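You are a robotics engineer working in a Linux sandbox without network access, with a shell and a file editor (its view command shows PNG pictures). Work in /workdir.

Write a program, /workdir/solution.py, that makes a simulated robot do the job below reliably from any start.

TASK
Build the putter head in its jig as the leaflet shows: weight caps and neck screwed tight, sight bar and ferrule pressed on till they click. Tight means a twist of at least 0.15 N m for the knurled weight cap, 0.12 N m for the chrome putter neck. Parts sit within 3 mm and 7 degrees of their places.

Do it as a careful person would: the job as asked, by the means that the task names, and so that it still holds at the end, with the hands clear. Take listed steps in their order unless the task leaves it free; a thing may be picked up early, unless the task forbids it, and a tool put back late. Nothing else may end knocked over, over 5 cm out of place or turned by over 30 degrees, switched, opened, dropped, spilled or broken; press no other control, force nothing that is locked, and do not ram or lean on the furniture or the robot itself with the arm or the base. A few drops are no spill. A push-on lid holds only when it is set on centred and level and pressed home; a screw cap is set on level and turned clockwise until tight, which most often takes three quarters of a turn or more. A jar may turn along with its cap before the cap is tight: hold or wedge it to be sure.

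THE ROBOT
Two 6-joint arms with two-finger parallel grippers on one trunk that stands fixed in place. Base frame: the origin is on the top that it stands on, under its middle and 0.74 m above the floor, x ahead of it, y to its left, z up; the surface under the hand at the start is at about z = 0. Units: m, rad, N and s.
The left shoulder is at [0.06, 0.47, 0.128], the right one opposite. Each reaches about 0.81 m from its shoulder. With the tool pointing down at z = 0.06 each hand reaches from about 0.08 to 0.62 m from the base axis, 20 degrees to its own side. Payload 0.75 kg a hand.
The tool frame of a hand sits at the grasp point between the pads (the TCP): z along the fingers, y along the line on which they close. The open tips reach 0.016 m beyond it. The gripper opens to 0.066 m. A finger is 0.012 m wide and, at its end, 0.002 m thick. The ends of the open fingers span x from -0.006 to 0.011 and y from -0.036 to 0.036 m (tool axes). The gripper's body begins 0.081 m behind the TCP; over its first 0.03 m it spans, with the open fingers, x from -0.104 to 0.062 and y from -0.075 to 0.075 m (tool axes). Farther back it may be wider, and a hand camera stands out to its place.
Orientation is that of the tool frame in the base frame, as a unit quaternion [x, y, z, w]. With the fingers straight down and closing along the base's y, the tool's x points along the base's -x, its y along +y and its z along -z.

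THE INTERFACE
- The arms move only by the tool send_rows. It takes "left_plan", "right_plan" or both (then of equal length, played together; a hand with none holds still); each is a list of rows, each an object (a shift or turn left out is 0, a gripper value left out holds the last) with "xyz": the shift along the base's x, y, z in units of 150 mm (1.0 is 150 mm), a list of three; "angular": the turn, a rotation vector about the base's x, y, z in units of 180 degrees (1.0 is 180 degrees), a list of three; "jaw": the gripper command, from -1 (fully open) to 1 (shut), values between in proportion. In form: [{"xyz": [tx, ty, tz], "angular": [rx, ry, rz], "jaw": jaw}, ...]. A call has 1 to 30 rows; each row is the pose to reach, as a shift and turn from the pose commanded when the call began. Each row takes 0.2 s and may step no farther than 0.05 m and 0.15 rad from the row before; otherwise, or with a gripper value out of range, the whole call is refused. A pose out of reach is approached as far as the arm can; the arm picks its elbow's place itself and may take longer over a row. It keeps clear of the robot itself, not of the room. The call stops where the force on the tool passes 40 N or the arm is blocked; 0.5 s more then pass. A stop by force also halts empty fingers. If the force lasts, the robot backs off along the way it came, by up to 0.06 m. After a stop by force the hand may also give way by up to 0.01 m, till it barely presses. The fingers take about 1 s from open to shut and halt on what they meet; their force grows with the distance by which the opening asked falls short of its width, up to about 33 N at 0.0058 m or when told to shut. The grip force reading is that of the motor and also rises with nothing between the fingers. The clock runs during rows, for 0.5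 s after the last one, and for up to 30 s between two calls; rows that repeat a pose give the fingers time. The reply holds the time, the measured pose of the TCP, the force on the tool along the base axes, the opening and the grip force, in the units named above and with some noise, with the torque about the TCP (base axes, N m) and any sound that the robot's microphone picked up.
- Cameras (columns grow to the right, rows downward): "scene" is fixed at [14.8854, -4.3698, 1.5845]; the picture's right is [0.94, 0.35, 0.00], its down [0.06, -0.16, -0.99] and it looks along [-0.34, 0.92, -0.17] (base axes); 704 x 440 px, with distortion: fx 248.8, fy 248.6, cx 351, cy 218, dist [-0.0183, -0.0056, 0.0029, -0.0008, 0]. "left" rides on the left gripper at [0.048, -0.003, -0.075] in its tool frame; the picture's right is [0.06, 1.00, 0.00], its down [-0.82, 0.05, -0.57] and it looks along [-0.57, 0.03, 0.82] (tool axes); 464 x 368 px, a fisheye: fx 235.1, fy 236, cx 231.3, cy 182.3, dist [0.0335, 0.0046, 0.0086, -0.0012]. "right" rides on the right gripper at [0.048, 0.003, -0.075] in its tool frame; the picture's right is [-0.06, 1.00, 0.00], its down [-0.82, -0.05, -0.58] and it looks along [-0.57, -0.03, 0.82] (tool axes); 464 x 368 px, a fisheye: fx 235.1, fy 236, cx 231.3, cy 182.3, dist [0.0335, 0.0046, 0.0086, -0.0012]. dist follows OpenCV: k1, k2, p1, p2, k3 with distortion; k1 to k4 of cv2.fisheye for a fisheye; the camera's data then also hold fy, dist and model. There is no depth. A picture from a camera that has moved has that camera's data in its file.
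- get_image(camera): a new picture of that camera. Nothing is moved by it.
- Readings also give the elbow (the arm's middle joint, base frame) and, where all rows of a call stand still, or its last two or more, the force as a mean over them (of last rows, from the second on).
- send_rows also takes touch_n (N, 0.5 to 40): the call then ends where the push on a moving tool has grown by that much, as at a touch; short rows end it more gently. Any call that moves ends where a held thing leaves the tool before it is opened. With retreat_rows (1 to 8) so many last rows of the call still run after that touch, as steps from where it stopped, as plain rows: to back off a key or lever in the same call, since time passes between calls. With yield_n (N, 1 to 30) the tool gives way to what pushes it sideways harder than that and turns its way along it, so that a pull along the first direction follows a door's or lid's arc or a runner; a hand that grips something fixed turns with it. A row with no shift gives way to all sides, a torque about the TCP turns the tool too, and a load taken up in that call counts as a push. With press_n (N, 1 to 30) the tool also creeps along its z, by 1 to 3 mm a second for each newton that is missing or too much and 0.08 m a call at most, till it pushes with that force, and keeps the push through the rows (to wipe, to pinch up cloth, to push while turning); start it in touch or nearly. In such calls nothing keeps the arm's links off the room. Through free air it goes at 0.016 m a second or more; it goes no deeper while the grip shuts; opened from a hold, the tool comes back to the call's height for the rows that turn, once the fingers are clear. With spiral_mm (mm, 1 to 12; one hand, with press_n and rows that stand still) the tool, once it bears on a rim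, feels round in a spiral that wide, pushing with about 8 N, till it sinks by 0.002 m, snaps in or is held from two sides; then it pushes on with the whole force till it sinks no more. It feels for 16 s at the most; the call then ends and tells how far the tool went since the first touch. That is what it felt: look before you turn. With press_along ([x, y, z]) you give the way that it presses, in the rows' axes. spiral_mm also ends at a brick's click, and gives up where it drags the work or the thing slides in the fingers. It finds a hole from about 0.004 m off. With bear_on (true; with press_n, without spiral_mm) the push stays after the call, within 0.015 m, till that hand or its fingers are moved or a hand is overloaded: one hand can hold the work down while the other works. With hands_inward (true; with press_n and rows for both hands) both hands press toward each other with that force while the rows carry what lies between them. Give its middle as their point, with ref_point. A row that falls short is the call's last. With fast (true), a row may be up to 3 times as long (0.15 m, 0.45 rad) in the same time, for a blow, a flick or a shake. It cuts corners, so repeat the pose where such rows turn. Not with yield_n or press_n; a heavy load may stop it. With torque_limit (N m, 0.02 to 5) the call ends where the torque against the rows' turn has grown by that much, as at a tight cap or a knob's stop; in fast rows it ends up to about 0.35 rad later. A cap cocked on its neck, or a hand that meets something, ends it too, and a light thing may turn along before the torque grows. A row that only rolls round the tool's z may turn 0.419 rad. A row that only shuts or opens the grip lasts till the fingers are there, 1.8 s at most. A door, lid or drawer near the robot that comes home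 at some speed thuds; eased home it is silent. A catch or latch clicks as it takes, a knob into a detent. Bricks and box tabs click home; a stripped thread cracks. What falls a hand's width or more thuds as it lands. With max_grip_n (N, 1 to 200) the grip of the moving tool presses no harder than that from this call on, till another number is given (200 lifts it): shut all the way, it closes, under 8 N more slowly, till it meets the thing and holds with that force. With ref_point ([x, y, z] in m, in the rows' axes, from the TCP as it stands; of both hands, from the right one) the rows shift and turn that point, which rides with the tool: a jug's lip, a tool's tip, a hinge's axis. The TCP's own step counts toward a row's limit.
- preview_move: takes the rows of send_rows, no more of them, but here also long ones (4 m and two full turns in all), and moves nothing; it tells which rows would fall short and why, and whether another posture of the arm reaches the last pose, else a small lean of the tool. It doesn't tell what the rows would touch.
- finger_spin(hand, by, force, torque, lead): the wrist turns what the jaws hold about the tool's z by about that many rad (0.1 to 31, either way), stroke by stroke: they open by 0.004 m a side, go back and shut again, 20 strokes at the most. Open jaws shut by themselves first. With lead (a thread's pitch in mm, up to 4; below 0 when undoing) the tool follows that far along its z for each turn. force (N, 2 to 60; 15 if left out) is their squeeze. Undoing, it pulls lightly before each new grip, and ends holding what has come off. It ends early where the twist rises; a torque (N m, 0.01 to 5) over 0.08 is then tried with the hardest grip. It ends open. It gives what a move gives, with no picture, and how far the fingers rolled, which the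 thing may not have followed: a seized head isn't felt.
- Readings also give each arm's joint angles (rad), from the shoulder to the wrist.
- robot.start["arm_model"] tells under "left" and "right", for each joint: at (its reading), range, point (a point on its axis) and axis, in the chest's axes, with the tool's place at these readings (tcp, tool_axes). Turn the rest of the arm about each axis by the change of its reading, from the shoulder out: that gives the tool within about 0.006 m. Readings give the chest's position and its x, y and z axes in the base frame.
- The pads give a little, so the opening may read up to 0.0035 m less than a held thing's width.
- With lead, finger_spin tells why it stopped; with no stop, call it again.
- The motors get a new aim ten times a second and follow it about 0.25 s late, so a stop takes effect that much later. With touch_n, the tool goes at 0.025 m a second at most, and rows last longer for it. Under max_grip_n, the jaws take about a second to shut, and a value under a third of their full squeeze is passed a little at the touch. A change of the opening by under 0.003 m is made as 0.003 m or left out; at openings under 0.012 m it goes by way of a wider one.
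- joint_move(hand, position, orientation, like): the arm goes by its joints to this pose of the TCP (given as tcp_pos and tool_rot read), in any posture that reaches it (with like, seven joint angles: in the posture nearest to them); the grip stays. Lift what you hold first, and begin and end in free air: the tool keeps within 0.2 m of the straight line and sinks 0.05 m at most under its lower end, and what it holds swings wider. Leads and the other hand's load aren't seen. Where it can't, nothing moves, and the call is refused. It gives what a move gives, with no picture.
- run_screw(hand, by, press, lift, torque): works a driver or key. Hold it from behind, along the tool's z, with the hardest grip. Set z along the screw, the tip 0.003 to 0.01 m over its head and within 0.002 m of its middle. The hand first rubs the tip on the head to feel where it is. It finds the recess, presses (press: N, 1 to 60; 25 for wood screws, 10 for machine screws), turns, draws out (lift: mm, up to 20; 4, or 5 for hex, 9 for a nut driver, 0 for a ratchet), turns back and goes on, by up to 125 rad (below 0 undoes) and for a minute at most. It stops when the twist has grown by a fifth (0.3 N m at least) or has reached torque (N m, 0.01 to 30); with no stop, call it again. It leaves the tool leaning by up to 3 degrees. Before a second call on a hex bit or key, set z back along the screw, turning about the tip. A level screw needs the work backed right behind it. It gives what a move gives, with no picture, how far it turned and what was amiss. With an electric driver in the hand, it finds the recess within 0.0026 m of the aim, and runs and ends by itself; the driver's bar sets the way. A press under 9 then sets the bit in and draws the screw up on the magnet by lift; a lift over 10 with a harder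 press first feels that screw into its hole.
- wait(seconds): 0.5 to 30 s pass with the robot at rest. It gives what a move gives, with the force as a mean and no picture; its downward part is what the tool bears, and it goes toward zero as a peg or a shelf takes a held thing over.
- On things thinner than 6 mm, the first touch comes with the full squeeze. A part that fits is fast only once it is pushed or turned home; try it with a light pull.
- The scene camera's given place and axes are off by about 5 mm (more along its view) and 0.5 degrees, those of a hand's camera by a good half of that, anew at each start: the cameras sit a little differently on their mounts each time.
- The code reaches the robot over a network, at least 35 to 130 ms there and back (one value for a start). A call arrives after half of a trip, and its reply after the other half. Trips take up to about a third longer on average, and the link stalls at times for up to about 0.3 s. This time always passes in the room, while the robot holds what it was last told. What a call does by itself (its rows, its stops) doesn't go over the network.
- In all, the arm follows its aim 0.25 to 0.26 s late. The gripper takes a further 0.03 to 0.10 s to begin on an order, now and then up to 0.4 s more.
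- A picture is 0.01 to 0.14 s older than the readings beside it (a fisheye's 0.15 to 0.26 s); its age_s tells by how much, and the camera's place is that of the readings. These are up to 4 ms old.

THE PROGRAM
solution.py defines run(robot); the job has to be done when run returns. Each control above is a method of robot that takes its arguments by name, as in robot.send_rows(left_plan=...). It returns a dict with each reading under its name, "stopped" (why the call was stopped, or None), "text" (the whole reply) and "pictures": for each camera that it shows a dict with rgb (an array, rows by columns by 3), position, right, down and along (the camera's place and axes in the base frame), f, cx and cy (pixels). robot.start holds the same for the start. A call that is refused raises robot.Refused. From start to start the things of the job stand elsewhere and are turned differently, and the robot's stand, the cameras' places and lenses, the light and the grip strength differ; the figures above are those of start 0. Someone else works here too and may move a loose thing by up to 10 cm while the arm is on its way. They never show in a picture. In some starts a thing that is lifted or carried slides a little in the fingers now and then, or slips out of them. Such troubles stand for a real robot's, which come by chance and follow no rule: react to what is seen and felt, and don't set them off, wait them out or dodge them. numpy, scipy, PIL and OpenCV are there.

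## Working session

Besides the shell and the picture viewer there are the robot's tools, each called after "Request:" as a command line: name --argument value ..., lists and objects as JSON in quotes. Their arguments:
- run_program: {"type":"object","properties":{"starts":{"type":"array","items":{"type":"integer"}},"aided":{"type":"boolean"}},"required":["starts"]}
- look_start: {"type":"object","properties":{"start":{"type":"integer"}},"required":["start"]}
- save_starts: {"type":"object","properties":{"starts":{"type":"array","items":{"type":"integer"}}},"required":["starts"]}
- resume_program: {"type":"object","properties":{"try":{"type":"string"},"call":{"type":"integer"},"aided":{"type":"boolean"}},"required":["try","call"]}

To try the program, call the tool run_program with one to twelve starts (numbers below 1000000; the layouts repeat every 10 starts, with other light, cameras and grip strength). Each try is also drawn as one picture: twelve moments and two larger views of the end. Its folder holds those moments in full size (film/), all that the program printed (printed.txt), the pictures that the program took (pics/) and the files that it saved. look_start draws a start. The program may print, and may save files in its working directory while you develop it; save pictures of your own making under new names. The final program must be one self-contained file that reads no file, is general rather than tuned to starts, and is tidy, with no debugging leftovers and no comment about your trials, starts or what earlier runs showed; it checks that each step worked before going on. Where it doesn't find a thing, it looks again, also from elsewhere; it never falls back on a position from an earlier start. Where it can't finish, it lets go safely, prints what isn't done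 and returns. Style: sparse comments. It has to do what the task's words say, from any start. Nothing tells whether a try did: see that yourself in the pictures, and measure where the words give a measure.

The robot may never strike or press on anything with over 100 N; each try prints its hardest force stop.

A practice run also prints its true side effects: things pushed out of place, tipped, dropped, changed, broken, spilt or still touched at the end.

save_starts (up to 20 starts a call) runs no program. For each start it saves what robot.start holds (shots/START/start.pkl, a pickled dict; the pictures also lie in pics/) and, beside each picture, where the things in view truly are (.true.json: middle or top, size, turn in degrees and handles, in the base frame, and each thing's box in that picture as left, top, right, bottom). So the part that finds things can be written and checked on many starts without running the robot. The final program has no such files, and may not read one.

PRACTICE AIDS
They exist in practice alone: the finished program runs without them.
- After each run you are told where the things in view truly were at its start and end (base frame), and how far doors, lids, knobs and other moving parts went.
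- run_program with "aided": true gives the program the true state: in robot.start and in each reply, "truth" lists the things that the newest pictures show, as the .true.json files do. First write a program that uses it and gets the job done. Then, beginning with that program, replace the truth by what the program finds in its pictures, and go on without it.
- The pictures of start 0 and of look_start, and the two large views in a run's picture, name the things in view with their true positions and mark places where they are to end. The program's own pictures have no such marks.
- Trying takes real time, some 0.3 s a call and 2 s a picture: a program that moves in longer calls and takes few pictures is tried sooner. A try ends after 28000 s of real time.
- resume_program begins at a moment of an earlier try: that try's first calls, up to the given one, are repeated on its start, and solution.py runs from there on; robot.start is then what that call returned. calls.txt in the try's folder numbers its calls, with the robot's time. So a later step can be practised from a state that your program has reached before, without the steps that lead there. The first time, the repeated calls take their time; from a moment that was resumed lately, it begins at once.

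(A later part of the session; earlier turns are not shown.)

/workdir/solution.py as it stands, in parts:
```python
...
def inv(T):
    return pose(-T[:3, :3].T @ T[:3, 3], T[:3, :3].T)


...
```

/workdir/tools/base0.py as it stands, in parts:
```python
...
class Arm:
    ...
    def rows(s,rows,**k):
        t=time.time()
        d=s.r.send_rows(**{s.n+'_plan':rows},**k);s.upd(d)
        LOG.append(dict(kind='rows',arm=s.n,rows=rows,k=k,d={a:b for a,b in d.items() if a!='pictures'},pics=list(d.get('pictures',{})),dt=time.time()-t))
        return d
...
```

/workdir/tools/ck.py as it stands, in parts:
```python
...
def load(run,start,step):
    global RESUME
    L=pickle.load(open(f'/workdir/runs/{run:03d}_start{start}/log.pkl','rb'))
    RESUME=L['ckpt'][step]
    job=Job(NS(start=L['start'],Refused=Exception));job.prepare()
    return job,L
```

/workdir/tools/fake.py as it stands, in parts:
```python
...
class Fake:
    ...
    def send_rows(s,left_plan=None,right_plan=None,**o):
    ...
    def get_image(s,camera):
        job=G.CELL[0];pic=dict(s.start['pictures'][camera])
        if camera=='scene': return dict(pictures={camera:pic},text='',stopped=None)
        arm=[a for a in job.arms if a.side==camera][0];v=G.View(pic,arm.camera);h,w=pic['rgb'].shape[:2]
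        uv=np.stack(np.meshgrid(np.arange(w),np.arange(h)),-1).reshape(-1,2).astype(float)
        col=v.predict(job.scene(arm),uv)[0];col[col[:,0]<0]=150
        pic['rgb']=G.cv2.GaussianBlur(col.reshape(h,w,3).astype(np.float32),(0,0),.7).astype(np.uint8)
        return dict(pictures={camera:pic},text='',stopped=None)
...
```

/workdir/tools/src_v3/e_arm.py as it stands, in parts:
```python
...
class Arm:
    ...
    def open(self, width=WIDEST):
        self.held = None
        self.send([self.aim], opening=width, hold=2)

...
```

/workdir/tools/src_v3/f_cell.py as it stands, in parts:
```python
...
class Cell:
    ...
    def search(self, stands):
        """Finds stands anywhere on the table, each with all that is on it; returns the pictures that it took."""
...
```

```bash
cd /workdir && cat > tools/calls.py <<'E'
"""calls.py RUN:START a b : joint angles, tcp, force per call"""
import sys,pickle,glob,numpy as np
np.set_printoptions(suppress=True,linewidth=200,precision=1)
r,s=sys.argv[1].split(':');L=pickle.load(open(f'/workdir/runs/{int(r):03d}_start{s}/log.pkl','rb'))['calls']
for n in range(int(sys.argv[2]),int(sys.argv[3])+1):
    name,k,rep=L[n-1]
    if name!='send_rows': print(n,name);continue
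    side='left' if 'left_plan' in k else 'right';rows=k[side+'_plan'];e=rows[-1]
    print(n,side[0],len(rows),'cmd',np.array(e['xyz'])*150,np.array(e['angular'])*180,'jaw',None if 'jaw' not in e else round((1-e['jaw'])*33,1),'| tcp',np.array(rep[side+'_tcp_pos'])*1e3,'q6 %.2f'%rep[side+'_joint angles'][-1],'w %.1f'%(rep[side+'_gripper_width']*1e3),'F',np.array(rep[side+'_ft_force']),'Tz %.2f'%rep[side+'_wrist_torque'][2],'STOP' if rep['stopped'] else '',rep.get('heard') or '')
E
python3 tools/calls.py 17:102 690 698; python3 tools/calls.py 17:102 716 727; echo; python3 tools/calls.py 17:100 731 743; echo;  python3 tools/calls.py 17:110 678 688
```

```text
690 r 4 cmd [-0.  0. -0.] [  0.6  -0.8 -17.2] jaw None | tcp [ 205.7 -176.5   59.9] q6 2.55 w 15.1 F [0.5 0.4 2. ] Tz 0.04  
691 r 3 cmd [-0.  0. -0.] [ 0.3 -0.4 -8.1] jaw None | tcp [ 205.8 -176.5   59.8] q6 2.69 w 15.1 F [1.4 0.1 1.9] Tz 0.04  
692 r 2 cmd [0.5 2.5 2.7] [ 0.5 -0.3  0.4] jaw None | tcp [ 205.8 -176.5   59.8] q6 2.69 w 15.1 F [ 0.3 -0.9  0.3] Tz -0.02  
693 r 3 cmd [0. 0. 0.] [0. 0. 0.] jaw 25.1 | tcp [ 206.2 -176.3   59.8] q6 2.69 w 24.9 F [-1.3 -1.3 -0.5] Tz 0.04  
694 r 24 cmd [0.3 0.2 0.1] [ -6.5   5.6 164.3] jaw None | tcp [ 206.5 -175.    60.2] q6 -0.18 w 24.9 F [-0.3  1.3  0.5] Tz -0.10  
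695 r 20 cmd [-0. -0. -0.] [ -5.4   4.6 135.6] jaw None | tcp [ 206.4 -175.    60.4] q6 -2.54 w 24.9 F [ 1.   1.2 -1.1] Tz -0.08  
696 r 3 cmd [-1.3 -4.5 -1.7] [-1.   0.1 -0.1] jaw None | tcp [ 206.  -177.6   59.9] q6 -2.54 w 24.9 F [2.  3.2 0.9] Tz -0.11  
697 r 3 cmd [ 0.1  1.  -0.6] [ 0.3 -0.  -0. ] jaw None | tcp [ 206.  -177.2   59.8] q6 -2.54 w 24.9 F [0.3 0.5 2.1] Tz 0.01  
698 r 3 cmd [0. 0. 0.] [0. 0. 0.] jaw 0.0 | tcp [ 205.7 -177.4   59.8] q6 -2.54 w 15.1 F [-0.1 -0.8  0.1] Tz 0.02  
716 r 4 cmd [-0.  0. -0.] [  0.6  -0.9 -17.2] jaw None | tcp [ 206.2 -177.9   58.6] q6 2.56 w 15.1 F [1.4 1.  4.3] Tz 0.07  
717 r 3 cmd [-0.  0. -0.] [ 0.2 -0.4 -7.4] jaw None | tcp [ 206.2 -177.9   58.6] q6 2.69 w 15.1 F [ 0.8 -2.   5.5] Tz 0.12  
718 r 2 cmd [1.4 1.7 2.7] [ 0.8 -1.1  0.3] jaw None | tcp [ 206.2 -177.8   58.6] q6 2.71 w 15.1 F [2.3 5.6 4.6] Tz 0.05  
719 r 3 cmd [0. 0. 0.] [0. 0. 0.] jaw 25.1 | tcp [ 205.9 -179.2   57.6] q6 2.71 w 24.9 F [2.6 3.5 1. ] Tz 0.04  
720 r 24 cmd [-0.2 -1.4 -1.3] [ -9.7   6.4 164. ] jaw None | tcp [ 222.1 -174.6   65.1] q6 -0.16 w 23.8 F [9.6 7.8 6.6] Tz -0.08  
721 r 20 cmd [-0. -0. -0.] [ -8.7   5.7 135.3] jaw None | tcp [ 192.5 -164.4   66.7] q6 -2.52 w 22.7 F [-9.6  7.7 14.7] Tz -0.36  
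722 r 4 cmd [ 11.9 -19.1 -15. ] [-3.4  2.1 -0.4] jaw None | tcp [ 190.8 -163.5   66.7] q6 -2.56 w 24.6 F [-1.1  0.  -0.8] Tz 0.02 STOP 
723 r 2 cmd [-2.1  0.2 -0.7] [-0.   0.3  0.1] jaw None | tcp [ 190.2 -163.7   66.7] q6 -2.56 w 24.9 F [-1.7 -0.8 -2.4] Tz -0.04  
724 r 3 cmd [0. 0. 0.] [0. 0. 0.] jaw 32.9 | tcp [ 186.1 -161.7   66.5] q6 -2.56 w 28.8 F [-1.8  2.3 -2.4] Tz -0.01  
725 r 4 cmd [-2.8  4.  19.4] [ 0.9 -0.  -0.2] jaw None | tcp [ 185.1 -165.5   75.3] q6 -2.56 w 29.4 F [ 0.4 -0.9 -9.2] Tz 0.04  
726 r 24 cmd [15.2 -9.7 51.8] [  1.9  -0.  -95.3] jaw 66.0 | tcp [ 201.1 -173.   132.3] q6 -0.94 w 29.4 F [-2.7 -6.  -5.8] Tz 0.12  
727 r 17 cmd [  5.1  -7.5 -35.2] [  1.1  -1.5 -62.1] jaw 66.0 | tcp [ 207.6 -177.3  103. ] q6 0.13 w 29.7 F [ 1.2  0.9 -0.6] Tz 0.08  

731 r 4 cmd [-0. -0.  0.] [ -1.    0.1 -17.2] jaw None | tcp [401.9 -79.5  60.4] q6 1.66 w 15.1 F [ 0.1 -0.5  3.7] Tz 0.10  
732 r 4 cmd [-0. -0.  0.] [ -1.    0.1 -17.2] jaw None | tcp [401.9 -79.5  60.3] q6 1.96 w 15.1 F [-2.7 -2.6  2.6] Tz 0.08  
733 r 4 cmd [-0. -0.  0.] [ -1.    0.1 -17.2] jaw None | tcp [401.7 -79.7  60.3] q6 2.25 w 15.1 F [-1.1 -1.   3.9] Tz 0.11  
734 r 4 cmd [-0. -0.  0.] [ -1.    0.1 -17.2] jaw None | tcp [401.7 -79.7  60.3] q6 2.56 w 15.1 F [-0.2 -0.7  3.7] Tz 0.11  
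735 r 3 cmd [-0. -0.  0.] [-0.5  0.  -8.2] jaw None | tcp [401.3 -79.9  60.1] q6 2.70 w 15.1 F [0.7 0.6 5.4] Tz 0.13  
736 r 2 cmd [0.9 1.4 6.6] [ 0.8 -0.8  0.2] jaw None | tcp [401.3 -79.9  60.1] q6 2.70 w 15.1 F [3.1 3.1 2. ] Tz 0.01  
737 r 3 cmd [0. 0. 0.] [-0. -0. -0.] jaw 25.1 | tcp [401.4 -79.7  60. ] q6 2.70 w 25.1 F [3.1 3.4 1.4] Tz 0.02  
738 r 24 cmd [-0.   0.3 -0.1] [  6.7  -3.2 164.4] jaw None | tcp [383.2 -75.4  62.8] q6 -0.15 w 23.8 F [-11.7  -7.5  10.6] Tz -0.44  
739 r 20 cmd [-0.1 -0.2 -0. ] [  5.5  -2.7 135.6] jaw None | tcp [382. -75.  64.] q6 -0.22 w 24.6 F [0.6 0.3 0.9] Tz 0.00 STOP 
740 r 2 cmd [2.  0.9 1.9] [ 0.4 -0.5 -0. ] jaw None | tcp [381.8 -76.   64.1] q6 -0.21 w 24.6 F [-6.8 -8.7 -1.3] Tz -0.02  
741 r 3 cmd [0. 0. 0.] [-0. -0. -0.] jaw 32.6 | tcp [380.1 -75.5  64.1] q6 -0.21 w 32.4 F [-2.5 -2.2  1.8] Tz -0.04  
742 r 4 cmd [-0.8  1.  26.1] [ 0.5 -0.5 -0.5] jaw None | tcp [387.8 -80.6  76.1] q6 -0.20 w 33.2 F [ 1.2 -2.  -5.2] Tz 0.01  
743 r 15 cmd [14.4 -2.5  7.9] [-0.6 -1.1 -3.8] jaw 66.0 | tcp [398.8 -72.1 106.5] q6 -0.14 w 65.9 F [1.1 1.3 3.4] Tz -0.01  

678 r 4 cmd [-0. -0.  0.] [ -0.8   0.1 -17.2] jaw None | tcp [401.1 -81.4  58.5] q6 2.26 w 15.0 F [-5.5 -6.   2.8] Tz 0.10  
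679 r 4 cmd [-0. -0.  0.] [ -0.8   0.1 -17.2] jaw None | tcp [400.8 -81.4  58.4] q6 2.56 w 15.0 F [-4.5 -5.9  4.1] Tz 0.10  
680 r 3 cmd [-0. -0.  0.] [-0.4  0.  -7.5] jaw None | tcp [400.7 -81.4  58.4] q6 2.68 w 15.0 F [2.1 0.5 7.4] Tz 0.09  
681 r 2 cmd [1.8 0.7 6.6] [ 0.6 -0.7  0.4] jaw None | tcp [400.7 -81.3  58.4] q6 2.69 w 15.0 F [3.2 3.  3. ] Tz 0.12  
682 r 3 cmd [0. 0. 0.] [-0.  0. -0.] jaw 25.0 | tcp [401.2 -80.9  58.2] q6 2.69 w 24.9 F [2.9 3.4 1.7] Tz -0.03  
683 r 24 cmd [ 0.5  0.7 -0.2] [  5.5  -2.4 164.3] jaw None | tcp [380.9 -78.   59.9] q6 -0.16 w 23.7 F [-10.6  -5.7  12.4] Tz -0.38  
684 r 20 cmd [-0.  -0.1 -0. ] [  4.3  -2.2 135.7] jaw None | tcp [382.7 -75.3  59. ] q6 -2.53 w 25.5 F [-13.1  -8.    4.3] Tz -0.43  
685 r 4 cmd [22.8 -3.6 -6.1] [ 0.3 -2.1 -0.4] jaw None | tcp [381.5 -74.5  56.5] q6 -2.54 w 25.5 F [-2.7 -2.  -0.5] Tz -0.05 STOP 
686 r 2 cmd [-4.4 -0.7 -1.4] [-0.5  0.9 -0. ] jaw None | tcp [379.5 -76.   55.5] q6 -2.54 w 24.9 F [-3.1 -3.7 -0.8] Tz 0.03  
687 r 3 cmd [0. 0. 0.] [-0. -0.  0.] jaw 32.9 | tcp [379.5 -75.9  55.5] q6 -2.54 w 33.0 F [-1.  -2.4 -1.4] Tz 0.06  
688 r 5 cmd [-1.  -0.2 33.9] [ 0.5 -0.2 -0.1] jaw None | tcp [378.  -77.5  76.7] q6 -2.54 w 33.0 F [ 2.1  0.2 -3.5] Tz 0.06  
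```

```bash
cd /workdir && grep -E "^#73[0-5] " runs/017_start100/notes.txt | grep twist | tail -2; grep -E "^#(679|680) " runs/017_start110/notes.txt | grep twist; python3 - <<'E'
import re,glob
for f in sorted(glob.glob('runs/017_*/notes.txt')):
    step=-1;out={};last=None;first=None
    for l in open(f):
        m=re.search(r'=== STEP (\d+)',l)
        if m: step=int(m[1])
        if ' twist ' in l:
            h=float(re.search(r' h (\S+)',l)[1]);first=h if last is None else first;last=h
        elif last is not None and 'REPLY' not in l:
            out.setdefault(step,[]).append('%.1f>%.1f'%(first,last));last=None
    print(f[14:-10],' | '.join(' '.join(v) for v in out.values()))
E
```

```text
#734  twist 2.56 0.00 [ 0.18 -0.08  0.11] h 3.49 0.74 [-0.2 -0.7  3.7] 15.10
#735  twist 2.70 0.02 [ 0.01 -0.13  0.13] h 3.34 0.91 [0.7 0.6 5.4] 15.10
#679  twist 2.56 -0.01 [ 0.12 -0.08  0.1 ] h 1.61 2.62 [-4.5 -5.9  4.1] 15.00
#680  twist 2.68 -0.02 [-0.05  0.    0.09] h 1.62 2.81 [2.1 0.5 7.4] 15.00
0 6.3>6.0 2.4>1.5 3.8>3.0 3.2>2.6 2.7>2.7 | 6.0>5.5 4.4>3.1 3.0>1.9 4.4>3.3 2.9>2.5 | 6.9>6.4 2.7>1.8 3.6>2.3 4.8>3.9 5.8>5.0 3.4>3.4
100 5.5>5.1 3.2>2.3 4.1>2.9 3.7>1.7 4.6>4.2 | 5.6>5.0 2.9>1.6 3.0>2.3 3.2>2.5 2.8>2.8 | 7.8>7.3 4.8>4.0 4.5>3.3 2.1>2.4 3.3>2.1 3.1>2.0
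101 4.8>4.0 3.1>2.5 4.5>3.7 2.9>1.9 4.8>4.7 | 5.0>4.7 3.1>2.3 3.5>2.3 4.3>3.0 5.4>5.6 | 5.2>4.7 4.5>3.7 2.9>1.9 5.2>4.1 4.6>4.0 5.0>4.9
102 4.6>4.2 3.6>2.3 5.0>4.2 3.4>2.2 4.5>4.1 | 5.4>5.0 3.9>3.0 3.8>2.8 3.1>2.0 2.9>2.8 | 5.4>4.8 2.7>1.5 3.8>2.9 2.7>1.7
103 6.1>5.8 3.4>2.1 3.4>2.5 3.0>2.0 5.1>5.1 | 6.4>5.9 4.7>3.3 3.5>2.6 3.4>2.3 3.4>2.9 | 7.7>7.1 4.8>4.0 3.8>2.9 5.0>4.4 3.6>3.0 4.6>4.6
104 5.3>4.7 3.5>2.3 4.2>3.1 3.1>2.2 3.5>3.7 | 5.6>5.3 4.0>3.0 4.2>3.3 4.0>3.2 4.7>4.7 | 8.3>7.8 3.7>2.9 3.2>2.4 3.0>2.1 4.4>3.8 3.4>3.2
105 5.3>4.8 3.0>2.1 3.6>2.7 3.8>2.6 4.8>4.8 | 5.5>4.9 4.3>3.4 4.2>3.6 4.7>3.9 3.0>2.9 | 7.1>6.7 3.8>3.2 3.0>2.4 3.4>2.4 3.0>1.9 4.7>4.6
106 4.7>4.4 5.2>4.0 4.3>3.3 3.5>2.7 3.5>3.5 | 5.8>5.1 3.9>2.9 3.2>2.3 4.2>3.2 3.4>2.3 2.1>1.9 2.5>2.5 | 5.0>4.4 3.8>2.8 5.0>4.4 5.0>4.2 3.4>2.6 4.9>4.8
107 5.2>4.7 3.4>2.7 3.7>2.7 4.3>3.5 2.8>1.9 | 7.0>6.4 2.9>1.4 3.1>2.4 3.2>2.4 4.9>5.0 4.3>3.8 | 11.8>11.5 3.0>2.5 2.9>1.9 4.8>3.9 2.9>1.9 3.4>3.0
108 5.5>5.1 3.4>2.0 4.9>4.0 3.2>2.0 3.8>3.8 | 5.5>5.3 3.6>2.6 2.9>1.8 4.8>4.0 4.1>3.9 | 7.7>7.2 3.2>2.5 5.2>4.5 4.9>4.2 3.4>2.7 3.0>2.6
109 4.5>4.2 2.2>1.4 3.0>2.3 4.8>4.3 4.5>4.1 | 7.0>6.7 4.1>3.2 3.9>2.8 5.7>4.6 3.7>3.7 | 7.3>6.9 3.0>1.9 2.9>2.2 3.6>3.0 2.9>2.4 2.9>2.6
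110 5.8>5.1 5.1>3.9 3.8>2.5 5.1>4.1 3.4>3.4 | 4.7>4.3 4.9>3.9 4.3>3.5 4.4>3.5 3.2>3.0 2.8>2.7 | 9.1>8.8 2.7>1.6 3.7>3.5 3.0>2.0 5.1>3.9 3.2>2.6 2.6>2.2
```

```bash
cd /workdir && python3 - <<'E'
import pickle,numpy as np
from scipy.spatial.transform import Rotation as R
L=pickle.load(open('runs/017_start100/log.pkl','rb'))['calls']
rows=L[737][1]['right_plan'];calls=[];last=dict(xyz=[0,0,0],angular=[0,0,0])
for k in range(0,24,2):
    c=[dict(xyz=(np.array(r['xyz'])-last['xyz']).tolist(),angular=((R.from_rotvec(np.array(r['angular'])*np.pi)*R.from_rotvec(np.array(last['angular'])*np.pi).inv()).as_rotvec()/np.pi).tolist()) for r in rows[k:k+2]]
    calls.append(c);last=rows[k+1]
open('solution.py','w').write(f'''import numpy as np
def run(robot):
    robot.get_image(camera="right")
    for c in {calls!r}:
        r=robot.send_rows(right_plan=c)
        print(np.round(np.array(r["right_tcp_pos"])*1e3,1),r["right_joint angles"][-1],r["right_gripper_width"],r["right_ft_force"],r["right_wrist_torque"])
        robot.get_image(camera="right")
        if r["stopped"]: break
''')
E
head -3 runs/017_start100/calls.txt; sed -n 737,738p runs/017_start100/calls.txt | cut -c1-100
```

```text
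1 0.5 s get_image
2 8.0 s send_rows
3 11.1 s send_rows
737 1152.3 s send_rows
738 1157.7 s send_rows
```

Request:
resume_program --try "017_start100" --call 737

```text
start 100: the program ran to its end; ended at 1166 s after 25 calls; force stops 0; side effects: none; picture: runs/018_start100/film.png
truly, at the start (base frame, m): black putter frame middle [0.368, -0.303, 0.018], turned 102.0 degrees; orange face insert middle [0.379, -0.513, 0.02], turned 65.0 degrees; blue damper block middle [0.355, 0.103, 0.015], turned 65.0 degrees; brass weight ring middle [0.448, 0.02, 0.012], turned 65.0 degrees; red weight ring middle [0.5, 0.128, 0.012], turned 65.0 degrees; brass weight ring middle [0.474, 0.074, 0.012], turned 65.0 degrees; red weight ring middle [0.526, 0.182, 0.012], turned 65.0 degrees; white crown plate middle [0.301, -0.478, 0.02], turned 65.0 degrees; knurled weight cap middle [0.394, 0.045, 0.014], turned 65.0 degrees; knurled weight cap middle [0.42, 0.1, 0.014], turned 65.0 degrees; red sight bar middle [0.4, 0.198, 0.013], turned 155.0 degrees; chrome putter neck middle [0.446, 0.154, 0.039], turned 65.0 degrees; black ferrule middle [0.471, 0.208, 0.016], turned 65.0 degrees; leaflet middle [0.166, -0.152, 0.133], turned 92.0 degrees; wooden peg board middle [0.435, 0.126, 0.008], turned 65.0 degrees; wooden plate rest middle [0.31, -0.482, 0.008], turned 65.0 degrees
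truly, at the end (base frame, m): black putter frame middle [0.365, -0.12, 0.032], turned 90.0 degrees; orange face insert middle [0.41, -0.12, 0.029], turned 91.0 degrees; blue damper block middle [0.399, -0.12, 0.027], turned -90.0 degrees; brass weight ring middle [0.333, -0.159, 0.022], turned 21.0 degrees; red weight ring middle [0.334, -0.16, 0.03], turned 147.0 degrees; brass weight ring middle [0.333, -0.082, 0.022], turned -22.0 degrees; red weight ring middle [0.333, -0.081, 0.03], turned 56.0 degrees; white crown plate middle [0.364, -0.12, 0.038], turned 91.0 degrees; knurled weight cap middle [0.333, -0.081, 0.04], turned 25.0 degrees; knurled weight cap middle [0.333, -0.159, 0.04], turned 31.0 degrees; red sight bar middle [0.354, -0.12, 0.045], turned 91.0 degrees; chrome putter neck middle [0.399, -0.075, 0.073], turned -15.0 degrees; black ferrule middle [0.471, 0.208, 0.016], turned 64.0 degrees; wooden peg board middle [0.434, 0.125, 0.008], turned 64.0 degrees; leaflet middle [0.166, -0.152, 0.133], turned 92.0 degrees; wooden plate rest middle [0.31, -0.482, 0.008], turned 65.0 degrees
[401.7 -79.3  59.2] 2.581 0.0251 [4.9, 6.1, 1.2] [-0.1, 0.02, -0.1]
[401.9 -79.6  58.3] 2.332 0.0251 [5.7, 6.5, 0.6] [-0.04, 0.03, -0.07]
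[401.9 -79.5  58.2] 2.086 0.0251 [5.5, 5.5, 1.2] [-0.08, 0.0, -0.06]
[401.9 -79.5  58.1] 1.834 0.0251 [3.7, 3.3, 1.1] [0.04, -0.02, -0.1]
[400.8 -80.3  58.4] 1.588 0.0251 [-0.4, -2.0, -1.1] [0.06, -0.07, -0.11]
[401.4 -80.1  58.6] 1.335 0.0251 [2.8, 4.3, -0.3] [-0.05, 0.04, -0.13]
[401.3 -80.1  58.7] 1.089 0.0251 [3.3, 3.2, 0.3] [-0.09, 0.05, -0.1]
[401.1 -80.3  58.7] 0.838 0.0251 [1.3, 1.1, -0.1] [-0.08, 0.03, -0.07]
[401.6 -79.6  58.4] 0.593 0.0251 [4.1, 4.6, -0.1] [0.01, -0.06, -0.1]
[401.1 -80.   58.5] 0.339 0.0251 [-0.5, -0.4, -1.1] [0.03, -0.06, -0.08]
[401.2 -79.9  58.5] 0.093 0.0251 [3.1, 4.8, 0.7] [-0.11, 0.05, -0.1]
[401.1 -80.   58.5] -0.162 0.0251 [4.9, 4.5, -0.3] [-0.04, 0.07, -0.09]
```

```bash
cd /workdir && wc -l src/*.py && cat src/g_job.py
```

```text
   253 src/a_geom.py
   105 src/b_models.py
   264 src/c_see.py
   191 src/d_find.py
   345 src/e_arm.py
   489 src/f_cell.py
   406 src/g_job.py
  2053 total


# ---------------------------------------------------------------- the job

class Seat:
    """Where a part belongs (mm): it enters `entry` above its place, within `play`, and is let go `short` of it."""

    def __init__(self, part, base, place, entry, play, short=0, lead=(0, 0, 0), second=None, twist=None, clicks=False):
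        self.part, self.base, self.T = part, base, at_mm(*place)
        self.entry, self.play, self.short, self.lead = entry * MM, play * MM, short * MM, np.array(lead) * MM
        self.second, self.twist, self.clicks = second and second * MM, twist, clicks
        self.filled, self.loose, self.easy, self.slipped = False, False, [0.11] * 3, 0

    def world(self):
        return self.base.world() @ self.T

    def height(self):
        """How far the part is above its place."""
        return (apply(self.part.world(), self.lead) - apply(self.world(), self.lead))[2]

    def astray(self):
        return norm((apply(self.part.world(), self.lead) - apply(self.world(), self.lead))[:2])

    def here(self, turn=0.0):
        """The seat's pose, slid to where the part has entered and turned about that point."""
        R, at = rot(UP * turn) @ self.world()[:3, :3], apply(self.part.world(), self.lead)
        return pose(np.r_[at[:2], self.world()[2, 3]] - R @ self.lead, R)


def leaflet_steps(kit):
    frame, deck = kit.frame, BAR_TOP + PLATE_THICK
    steps = [Seat(frame, kit.jig, (0, 5, JIG_TOP), 9, 1.4),
             Seat(kit.damper, frame, (0, POCKET_Y, 6), 14, 1.0, short=7),
             Seat(kit.insert, frame, (0, SLOT_Y, 3), 17, 0.6, short=4)]
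    for pair, z, twist in ((kit.brass, WING_TOP, None), (kit.red, WING_TOP + 8, None), (kit.caps, WING_TOP + 16, 0.15)):
        steps += [Seat(part, frame, (s * STUD_X, STUD_Y, z), STUD_TOP - z, 1.1, twist=twist) for part, s in zip(pair, (1, -1))]
    return steps + [
        Seat(kit.plate, frame, (0, PIN_Y, BAR_TOP), NECK_STUD_TOP - BAR_TOP, 1.0, lead=(PIN_X, 0, 0), second=PIN_TOP - BAR_TOP),
        Seat(kit.bar, frame, (0, PIN_Y + 45, deck), 2.4, 0.6, clicks=True),
        Seat(kit.neck, frame, (PIN_X, PIN_Y, deck), NECK_STUD_TOP - deck, 1.1, twist=0.12),
        Seat(kit.ferrule, frame, (PIN_X, PIN_Y, deck + NECK_SHOULDER), NECK_TOP - NECK_SHOULDER, 0.8, clicks=True)]


HOPS = [(0, 0)] + [(r * np.cos(a * DEG), r * np.sin(a * DEG)) for r, angles in (
    (1.2, (0, 180, 60, 240, 120, 300)), (2.4, (0, 180)), (2.1, (30, 210, 330, 150, 90, 270))) for a in angles]


class Job(Cell):
    def prepare(self):
        self.survey()
        arm, T = self.vantage(self.kit.jig.T[:3, 3], 0.0)
        self.travel(arm, T, WIDEST)
        if not self.orient(arm, arm.look(), self.kit.jig):
            raise Failed("the jig isn't found")

    def install(self, seat):
        """Gets one part fast in its seat, going on from wherever it lies when something goes wrong."""
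        troubles = []
        for _ in range(20):
            try:
                if not seat.filled:
                    self.bring(seat)
                if seat.filled:
                    return self.finish(seat)
            except (Failed, self.robot.Refused) as e:
                troubles.append(str(e))
                note("TROUBLE", seat.part.name, repr(e))  # dev
                self.recover(seat, isinstance(e, Lost))
                if troubles.count(str(e)) > (8 if isinstance(e, Lost) else 2):
                    raise
        raise Failed(f"the {seat.part.name} doesn't get into its place")

    def bring(self, seat):
        """Carries the part into its seat, or to a place on the table from which that can be done."""
        part = seat.part
        if part in self.missing:
            self.find(part, [raised(seat.world(), h) for h in (0, seat.entry / 2)])
            if seat.astray() < 2.5 * MM and seat.height() < seat.entry - MM and tilt_of(part.world()) < 7 * DEG:
                part.attach(seat.base)
                seat.T = min((T for T, _ in likenesses(part.name, seat.T)), key=lambda T: norm(gap(T, part.T)[3:]))
                seat.filled, seat.loose = True, bool(seat.twist or seat.clicks)
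                return
        arm, hold, start, end, direct = self.next_carry(part, raised(seat.world(), seat.short))
        if direct:
            seat.T = inv(seat.base.world()) @ raised(end, -seat.short)
        self.grip(arm, part, hold, start)
        arm.held = part
        arm.rise(0.012, step=0.004)
        arm.rise(0.015)
        if not direct:
            fallen = posture(part) != UPRIGHT
            self.set_down(arm, end)
            if fallen and posture(part) == UPRIGHT:
                self.missing.add(part)
            return
        self.enter(arm, seat)
        seat.filled, seat.loose = True, bool(seat.twist or seat.clicks and not arm.clicked)
        if seat.twist and not hold.lean:
            self.screw(arm, seat)
        else:
            self.release(arm, seat)

    def finish(self, seat):
        """Fastens a part that is in its seat, and makes sure that it is home."""
        part = seat.part
        if seat.loose and seat.twist:
            starts = likenesses(part.name, part.world())
            _, *plan = self.carry_plan(part, holds(part.name, [0]), starts, starts)
            if not plan:
                raise Failed(f"no arm reaches the {part.name} from above")
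            self.grip(plan[0], part, plan[1], plan[2])
            self.screw(plan[0], seat)
        if seat.loose:
            self.tamp(seat)
        proud = self.proud(seat)
        if seat.short and proud > 1.2 * MM:
            proud = min(self.tamp(seat), self.proud(seat))
        if seat.loose or proud > 3 * MM and part.name not in ROUND and not seat.clicks:
            seat.filled = False
            if part is self.kit.ferrule and part in self.strays:  # it looks the same upside down, but then doesn't click
                part.T = part.T @ pose(UP * FERRULE_TOP * MM, DOWN)
            raise Failed(f"the {part.name} isn't home")
        part.T = seat.T

    def recover(self, seat, lost):
        """Empties the hand and takes it up from the work."""
        arm, lost = self.busy(), lost and not (seat.filled and seat.twist)
        try:
            if arm.held and not lost and not seat.filled:
                arm.rise(0.03)
                self.put_aside(arm)
        except (Failed, self.robot.Refused):
            lost = True
        if seat.filled and not lost:
            seat.part.parent, seat.part.T = seat.base, seat.T
        elif lost:
            seat.filled = False
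            self.mirages += [(seat.part.middle(), posture(seat.part))] * (seat.part in self.unconfirmed)
            seat.part.attach(None)
            self.missing.add(seat.part)
        try:
            arm.let_go()
            arm.rise(max(0.005, 0.08 - arm.tool.T[2, 3]))
        except (Failed, self.robot.Refused):
            arm.resync()

    # ------------------------------------------------------------ taking and setting down

    def grip(self, arm, part, hold, start):
        part.place(start)
        self.travel(arm, raised(start @ hold.T, HOVER), WIDEST)
        for height, reach in ((0.02, 24), (0, 10)):
            if not self.locate(arm, part, reach):
                raise Lost(f"the {part.name} isn't where it was")
            goal = part.world() @ hold.T
            self.tried += [goal] * (height == 0)
            if self.effort(arm, goal, hold.width, part, 2 * MM) == np.inf:
                raise Failed(f"the {part.name} can't be taken this way")
            if height:
                arm.line(raised(goal, height))
        openings = np.minimum(hold.width + np.array([12, 8, 5]) * MM, WIDEST)
        arm.open(max(openings, key=lambda w: min(arm.room(arm.angles(goal), w, self.nearby(goal, part))[0], 1.5 * MM)))
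        arm.line(goal, 0.008)
        if not arm.steer(goal, TIPS, 0.6 * MM):
            raise Lost(f"the fingers don't get round the {part.name}")
        self.shut(arm, part, hold.width)
        self.locate(arm, part, 2)
        part.attach(arm.tool)
        self.tried.pop()
        self.unconfirmed.discard(part)
        note(" in hand vs plan", show6(gap(part.T, inv(hold.T))))  # dev

    def shut(self, arm, part, width):
        arm.open(0)
        note("shut", arm.width / MM, arm.force)  # dev
        if not -3.8 * MM < arm.width - width < 2.8 * MM or arm.width < 1.5 * MM:
            raise Lost(f"the fingers missed the {part.name}")

    def set_down(self, arm, end):
        part = arm.held
        self.travel(arm, raised(end, 0.02) @ inv(part.T))
        self.check_hold(arm, arm.look())
        snap(arm, "down " + part.name)  # dev
        arm.line(raised(end, 0.005) @ inv(part.T))
        arm.line(raised(end, -0.005) @ inv(part.T), 0.003, touching=True)
        note("set down", show6(gap(part.world(), end)))  # dev
        there = pose(np.r_[part.world()[:2, 3], end[2, 3]], end[:3, :3])
        arm.let_go()
        part.parent, part.T = None, there
        arm.rise(0.028, step=0.007)
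        if part in self.landmarks:
            self.bearings.forget(part, 4, 2)

    def put_aside(self, arm):
        part = arm.held
        rest = resting(part, posture(part))
        ends = [flat(*P, yaw_of(part.world() @ inv(rest))) @ rest for P in self.free_spots(part, [arm], 6)]
        self.set_down(arm, min(ends, key=lambda T: self.effort(arm, raised(T, 2 * MM) @ inv(part.T), arm.width, part)))

    def release(self, arm, seat):
        """Leaves the part in its seat."""
        proud = seat.height() if seat.loose else 0.0
        arm.let_go()
        seat.part.parent, seat.part.T = seat.base, raised(seat.T, max(proud, 0.0))
        arm.rise(0.028, step=0.007)

    # ------------------------------------------------------------ seating

    def check_work(self, arm):
        """Looks at the jig, at the frame in it, and at the part in the fingers."""
        view, frame = arm.look(), self.kit.frame
        if not self.orient(arm, view, self.kit.jig):
            raise Failed("the jig isn't seen")
        if frame.parent is self.kit.jig:
            match = fit(view, self.scene(arm), self.family(frame), frame, sigma(0.2, 0.2, rz=0.2), reaches=(2, 2))
            frame.T = match.T if match.share > 0.4 else frame.T
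            note(" frame", match.share, show(frame.T))  # dev
        if arm.held:
            self.check_hold(arm, view)
            snap(arm, "over " + arm.held.name)  # dev
        return view

    def probe(self, arm, seat, place, entry, span, depth, wiggles=()):
        """Aims the held part at a place and lets it down; tells whether it sank by `depth` below `entry`."""
        part = arm.held
        goal, point = raised(place, entry) @ inv(part.T), apply(part.T, seat.lead)
        arm.steer(goal, point, max(0.3 * MM, seat.play / 3), 0.003, span)
        arm.follow([arm.dipped(point, apply(goal, point)[2] - d * MM) for d in (-1, 2, 5)], touching=True)
        note("PROBE", part.name, show6(gap(place, seat.world())), "->", show6(gap(part.world(), raised(seat.world(), entry))), arm.force)  # dev
        for radii in wiggles:
            if entry - seat.height() > depth or seat.astray() > 3 * MM:
                break
            arm.wiggle(point, *radii)
            note(" WIGGLE", radii, show6(gap(part.world(), raised(seat.world(), entry))), arm.force)  # dev
        return entry - seat.height() > depth and seat.astray() < 4 * MM

    def enter(self, arm, seat):
        """Brings the held part over its seat, and feels about till it goes in."""
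        part, bar = arm.held, arm.held is self.kit.bar
        self.travel(arm, raised(seat.world(), seat.entry + 0.02) @ inv(part.T))
        for height in (0.009, 0.003):
            self.check_work(arm)
            arm.line(raised(seat.world(), seat.entry + height) @ inv(part.T))
        across = yaw_of(arm.tool.T @ pose(R=DOWN)) + np.pi / 2 * (bar or part is self.kit.insert)
        span = 0 if part.name in ROUND else 0.06 if seat.second else 0.03
        depth = -2 * MM if bar else 1.8 * MM if seat.twist else 2.2 * MM
        arm.clicked = False
        for k, hop in enumerate(HOPS):
            if k % 2 == 0:
                self.check_work(arm)
            place = nudged(seat.world(), np.r_[rot(UP * across) @ [*hop, 0] * seat.play, 0, 0, 0])
            sunk = self.probe(arm, seat, place, seat.entry, span, depth, ((1, 3), (3, 4.5)))
            if (sunk and self.descend(arm, seat)) or (seat.clicks and arm.clicked):
                return
            arm.ease()
            arm.rise(seat.entry + 0.0035 - seat.height(), step=0.004)
        raise Failed(f"the {part.name} doesn't go into its place")

    def descend(self, arm, seat):
        """Takes a part that has entered down to its place; tells whether it may be let go."""
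        part = arm.held
        if part is self.kit.bar:
            return self.press(arm, part.T[:3, 3], lambda: arm.clicked, (8, 13, 19, 26), seat.height)
        if seat.second:
            for turn in (0, 0.7, -0.7, 1.4, -1.4, None):
                if turn is None:
                    return False
                place = seat.here(turn * DEG)
                arm.line(raised(place, seat.second + 0.003) @ inv(part.T), 0.004, touching=True)
                if self.probe(arm, seat, place, seat.second, 0.09, 2.2 * MM):
                    break
        turn = wrap(yaw_of(part.world()) - yaw_of(seat.world()))
        arm.line(raised(seat.here(turn), seat.short - 0.002) @ inv(part.T), 0.004, touching=True)
        note("descended", part.name, seat.height() / MM, arm.force)  # dev
        if seat.twist:
            return seat.height() < seat.entry - 1.8 * MM
        if seat.clicks:
            self.press(arm, part.T[:3, 3], lambda: arm.clicked, (14, 20, 26), seat.height)
            return seat.height() < 6 * MM
        enough = seat.short + (2 * MM if seat.short else 1.2 * MM)
        self.press(arm, part.T[:3, 3], lambda: seat.height() < enough, (9, 14, 20) if seat.short else (8, 13), seat.height)
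        return seat.height() < enough + 1.2 * MM

    def press(self, arm, point, done, forces, height):
        """Bears down with growing force till it is done, or the fingers have slid past the part."""
        for force in forces:
            if done() or height() < -2 * MM or not arm.push(point, force):
                break
            note(" push", force, height() / MM, arm.force, arm.width / MM)  # dev
        return done()

    def screw(self, arm, seat):
        """Turns the gripped part clockwise in strokes of the wrist, till it bears more than the twist that it needs."""
        part, width = seat.part, GRIPS[seat.part.name][0][2] * MM
        way = -np.sign(arm.jacobian(arm.q)[1][5, 5])
        first, last = self.roll_range(arm, part, width + 10 * MM)[::int(way)]
        arm.held, part.parent, part.T = None, seat.base, seat.T
        for _ in range(20):
            self.stroke(arm, seat, way, last)
            if not seat.loose:
                return self.release(arm, seat)
            arm.let_go(10 * MM)
            arm.follow([arm.q - ROLL * way * (way * (arm.q[5] - first) // (60 * DEG) * 60 * DEG)])
            upright = rot(UP * yaw_of(arm.tool.T @ pose(R=DOWN))) @ DOWN
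            arm.steer(pose(seat.world()[:3, 3] + UP * 4 * MM - upright @ SCREW_TIPS, upright), TIPS, 0.8 * MM)
            self.shut(arm, part, width)
        raise Failed(f"the {part.name} doesn't get tight")

    def stroke(self, arm, seat, way, last):
        """Turns as far as one grip allows. The twist is what the torque reads above its level in easy turning."""
        arm.push(TIPS, 5)
        wanted, twist, strained, width = seat.twist + max(0.0, 0.06 - 0.02 * seat.slipped), 0.0, [], arm.width
        while way * (last - arm.q[5]) > 0.1:
            before = arm.tool.T[:2, 3]
            reading = arm.twist(way * min(0.1 if strained else 0.3, way * (last - arm.q[5])))
            twist = reading - np.median(seat.easy)
            note(" twist", arm.q[5], twist, arm.torque, "h", (arm.tool.T[2, 3] - TIP - seat.world()[2, 3]) / MM, norm((arm.tool.T - seat.world())[:2, 3]) / MM, arm.force, arm.width / MM)  # dev
            if twist > wanted and np.mean([reading, arm.twist(0), arm.twist(0)]) - np.median(seat.easy) > wanted:
                note("TIGHT", twist, np.median(seat.easy), len(seat.easy), arm.torque, seat.slipped)  # dev
                seat.loose = False
                return
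            if twist < 0.1 and not strained:
                seat.easy.append(reading)
            else:
                strained.append(arm.tool.T[:2, 3])
            if len(strained) > 12 or norm(arm.tool.T[:2, 3] - (strained + [before])[0]) > 2 * MM or arm.width < width - 2 * MM:
                seat.slipped += bool(strained)
                note("SLIP", len(strained))  # dev
                return
            strained = strained if twist > 0.06 else []

    def roll_range(self, arm, part, width):
        """The wrist angles between which the hand can roll here without meeting anything."""
        things, ends = self.nearby(arm.tool.T, part), []
        for step in (-0.15, 0.15):
            q = arm.q.copy()
            while abs(q[5] + step) < 2.8 and arm.room(q + ROLL * step, width, things)[1] > min(8 * MM, arm.room(q, width, things)[1] - 1e-5):
                q[5] += step
            ends.append(q[5])
        note("roll range", ends, arm.q[5])  # dev
        return ends

    def proud(self, seat):
        """How far a part that was let go stands above its place; where it isn't seen, it looks from elsewhere."""
        arm, part = self.busy(), seat.part
        part.T = seat.T
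        arm.open()
        for turn in (0, 90, -90):
            if turn:
                arm, T = self.vantage(part.middle(), yaw_of(arm.tool.T @ pose(R=DOWN)) + turn * DEG)
                self.travel(arm, T, WIDEST)
            nudges = grid(z=(12, 1)) + np.eye(6)[2] * 10 * MM
            match = best_fit(self.check_work(arm), self.scene(arm), [part], part, sigma(0.6, 0.6, 3, 0.3, 0.3, 0.3), nudges, loyalty=0.12)
            note("PROUD", part.name, match.share, show6(gap(match.T, seat.T)))  # dev
            snap(arm, "free " + part.name)  # dev
            if match.share > 0.35:
                part.T = match.T
                return seat.height()
        if (seat.twist or seat.clicks) and not seat.loose:
            return 0.0
        raise Lost(f"the {part.name} isn't seen in its place")

    def tamp(self, seat):
        """Pushes a part home with the fingertips; tells how far above its place it then stands."""
        part, poses = seat.part, likenesses(seat.part.name, seat.part.world())
        top, width = part.corners[:, 2].max() / MM, 9 * (part is self.kit.ferrule)
        _, *plan = self.carry_plan(part, holds(part.name, LEANS, [((0, 0, top + 1), 0, width)]), poses, poses)
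        if not plan:
            raise Failed(f"no arm reaches the {part.name}")
        arm, hold, start, _ = plan
        part.place(start)
        self.travel(arm, raised(start @ hold.T, 0.015), hold.width)
        self.check_work(arm)
        goal = raised(part.world() @ hold.T, 0.002)
        arm.line(goal)
        arm.steer(goal, TIPS, 0.6 * MM)
        home = raised(goal, -0.003 - seat.height())
        arm.clicked = False
        arm.line(raised(home, -0.002), 0.003, touching=True)

        def height():
            return arm.tool.T[2, 3] - home[2, 3]
        note("tamp", show6(gap(arm.tool.T, home)), arm.force)  # dev
        self.press(arm, TIPS, lambda: arm.clicked if seat.clicks else height() < 0.7 * MM, (12, 19, 26, 33), height)
        seat.loose, left = seat.clicks and not arm.clicked, height()
        arm.ease()
        arm.rise(0.03)
        return left


def run(robot):
    job = Job(robot)
    steps = leaflet_steps(job.kit)
    try:
        job.prepare()
        while steps:
            job.install(steps[0])
            steps.pop(0)
    except (Failed, robot.Refused) as e:
        print(f"Not finished: {e}. Not fitted: {', '.join(seat.part.name for seat in steps)}.")
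    try:
        for arm in job.arms:
            if not arm.parked:
                job.park(arm)
    except (Failed, robot.Refused) as e:
        print(f"The arms aren't parked: {e}.")
```

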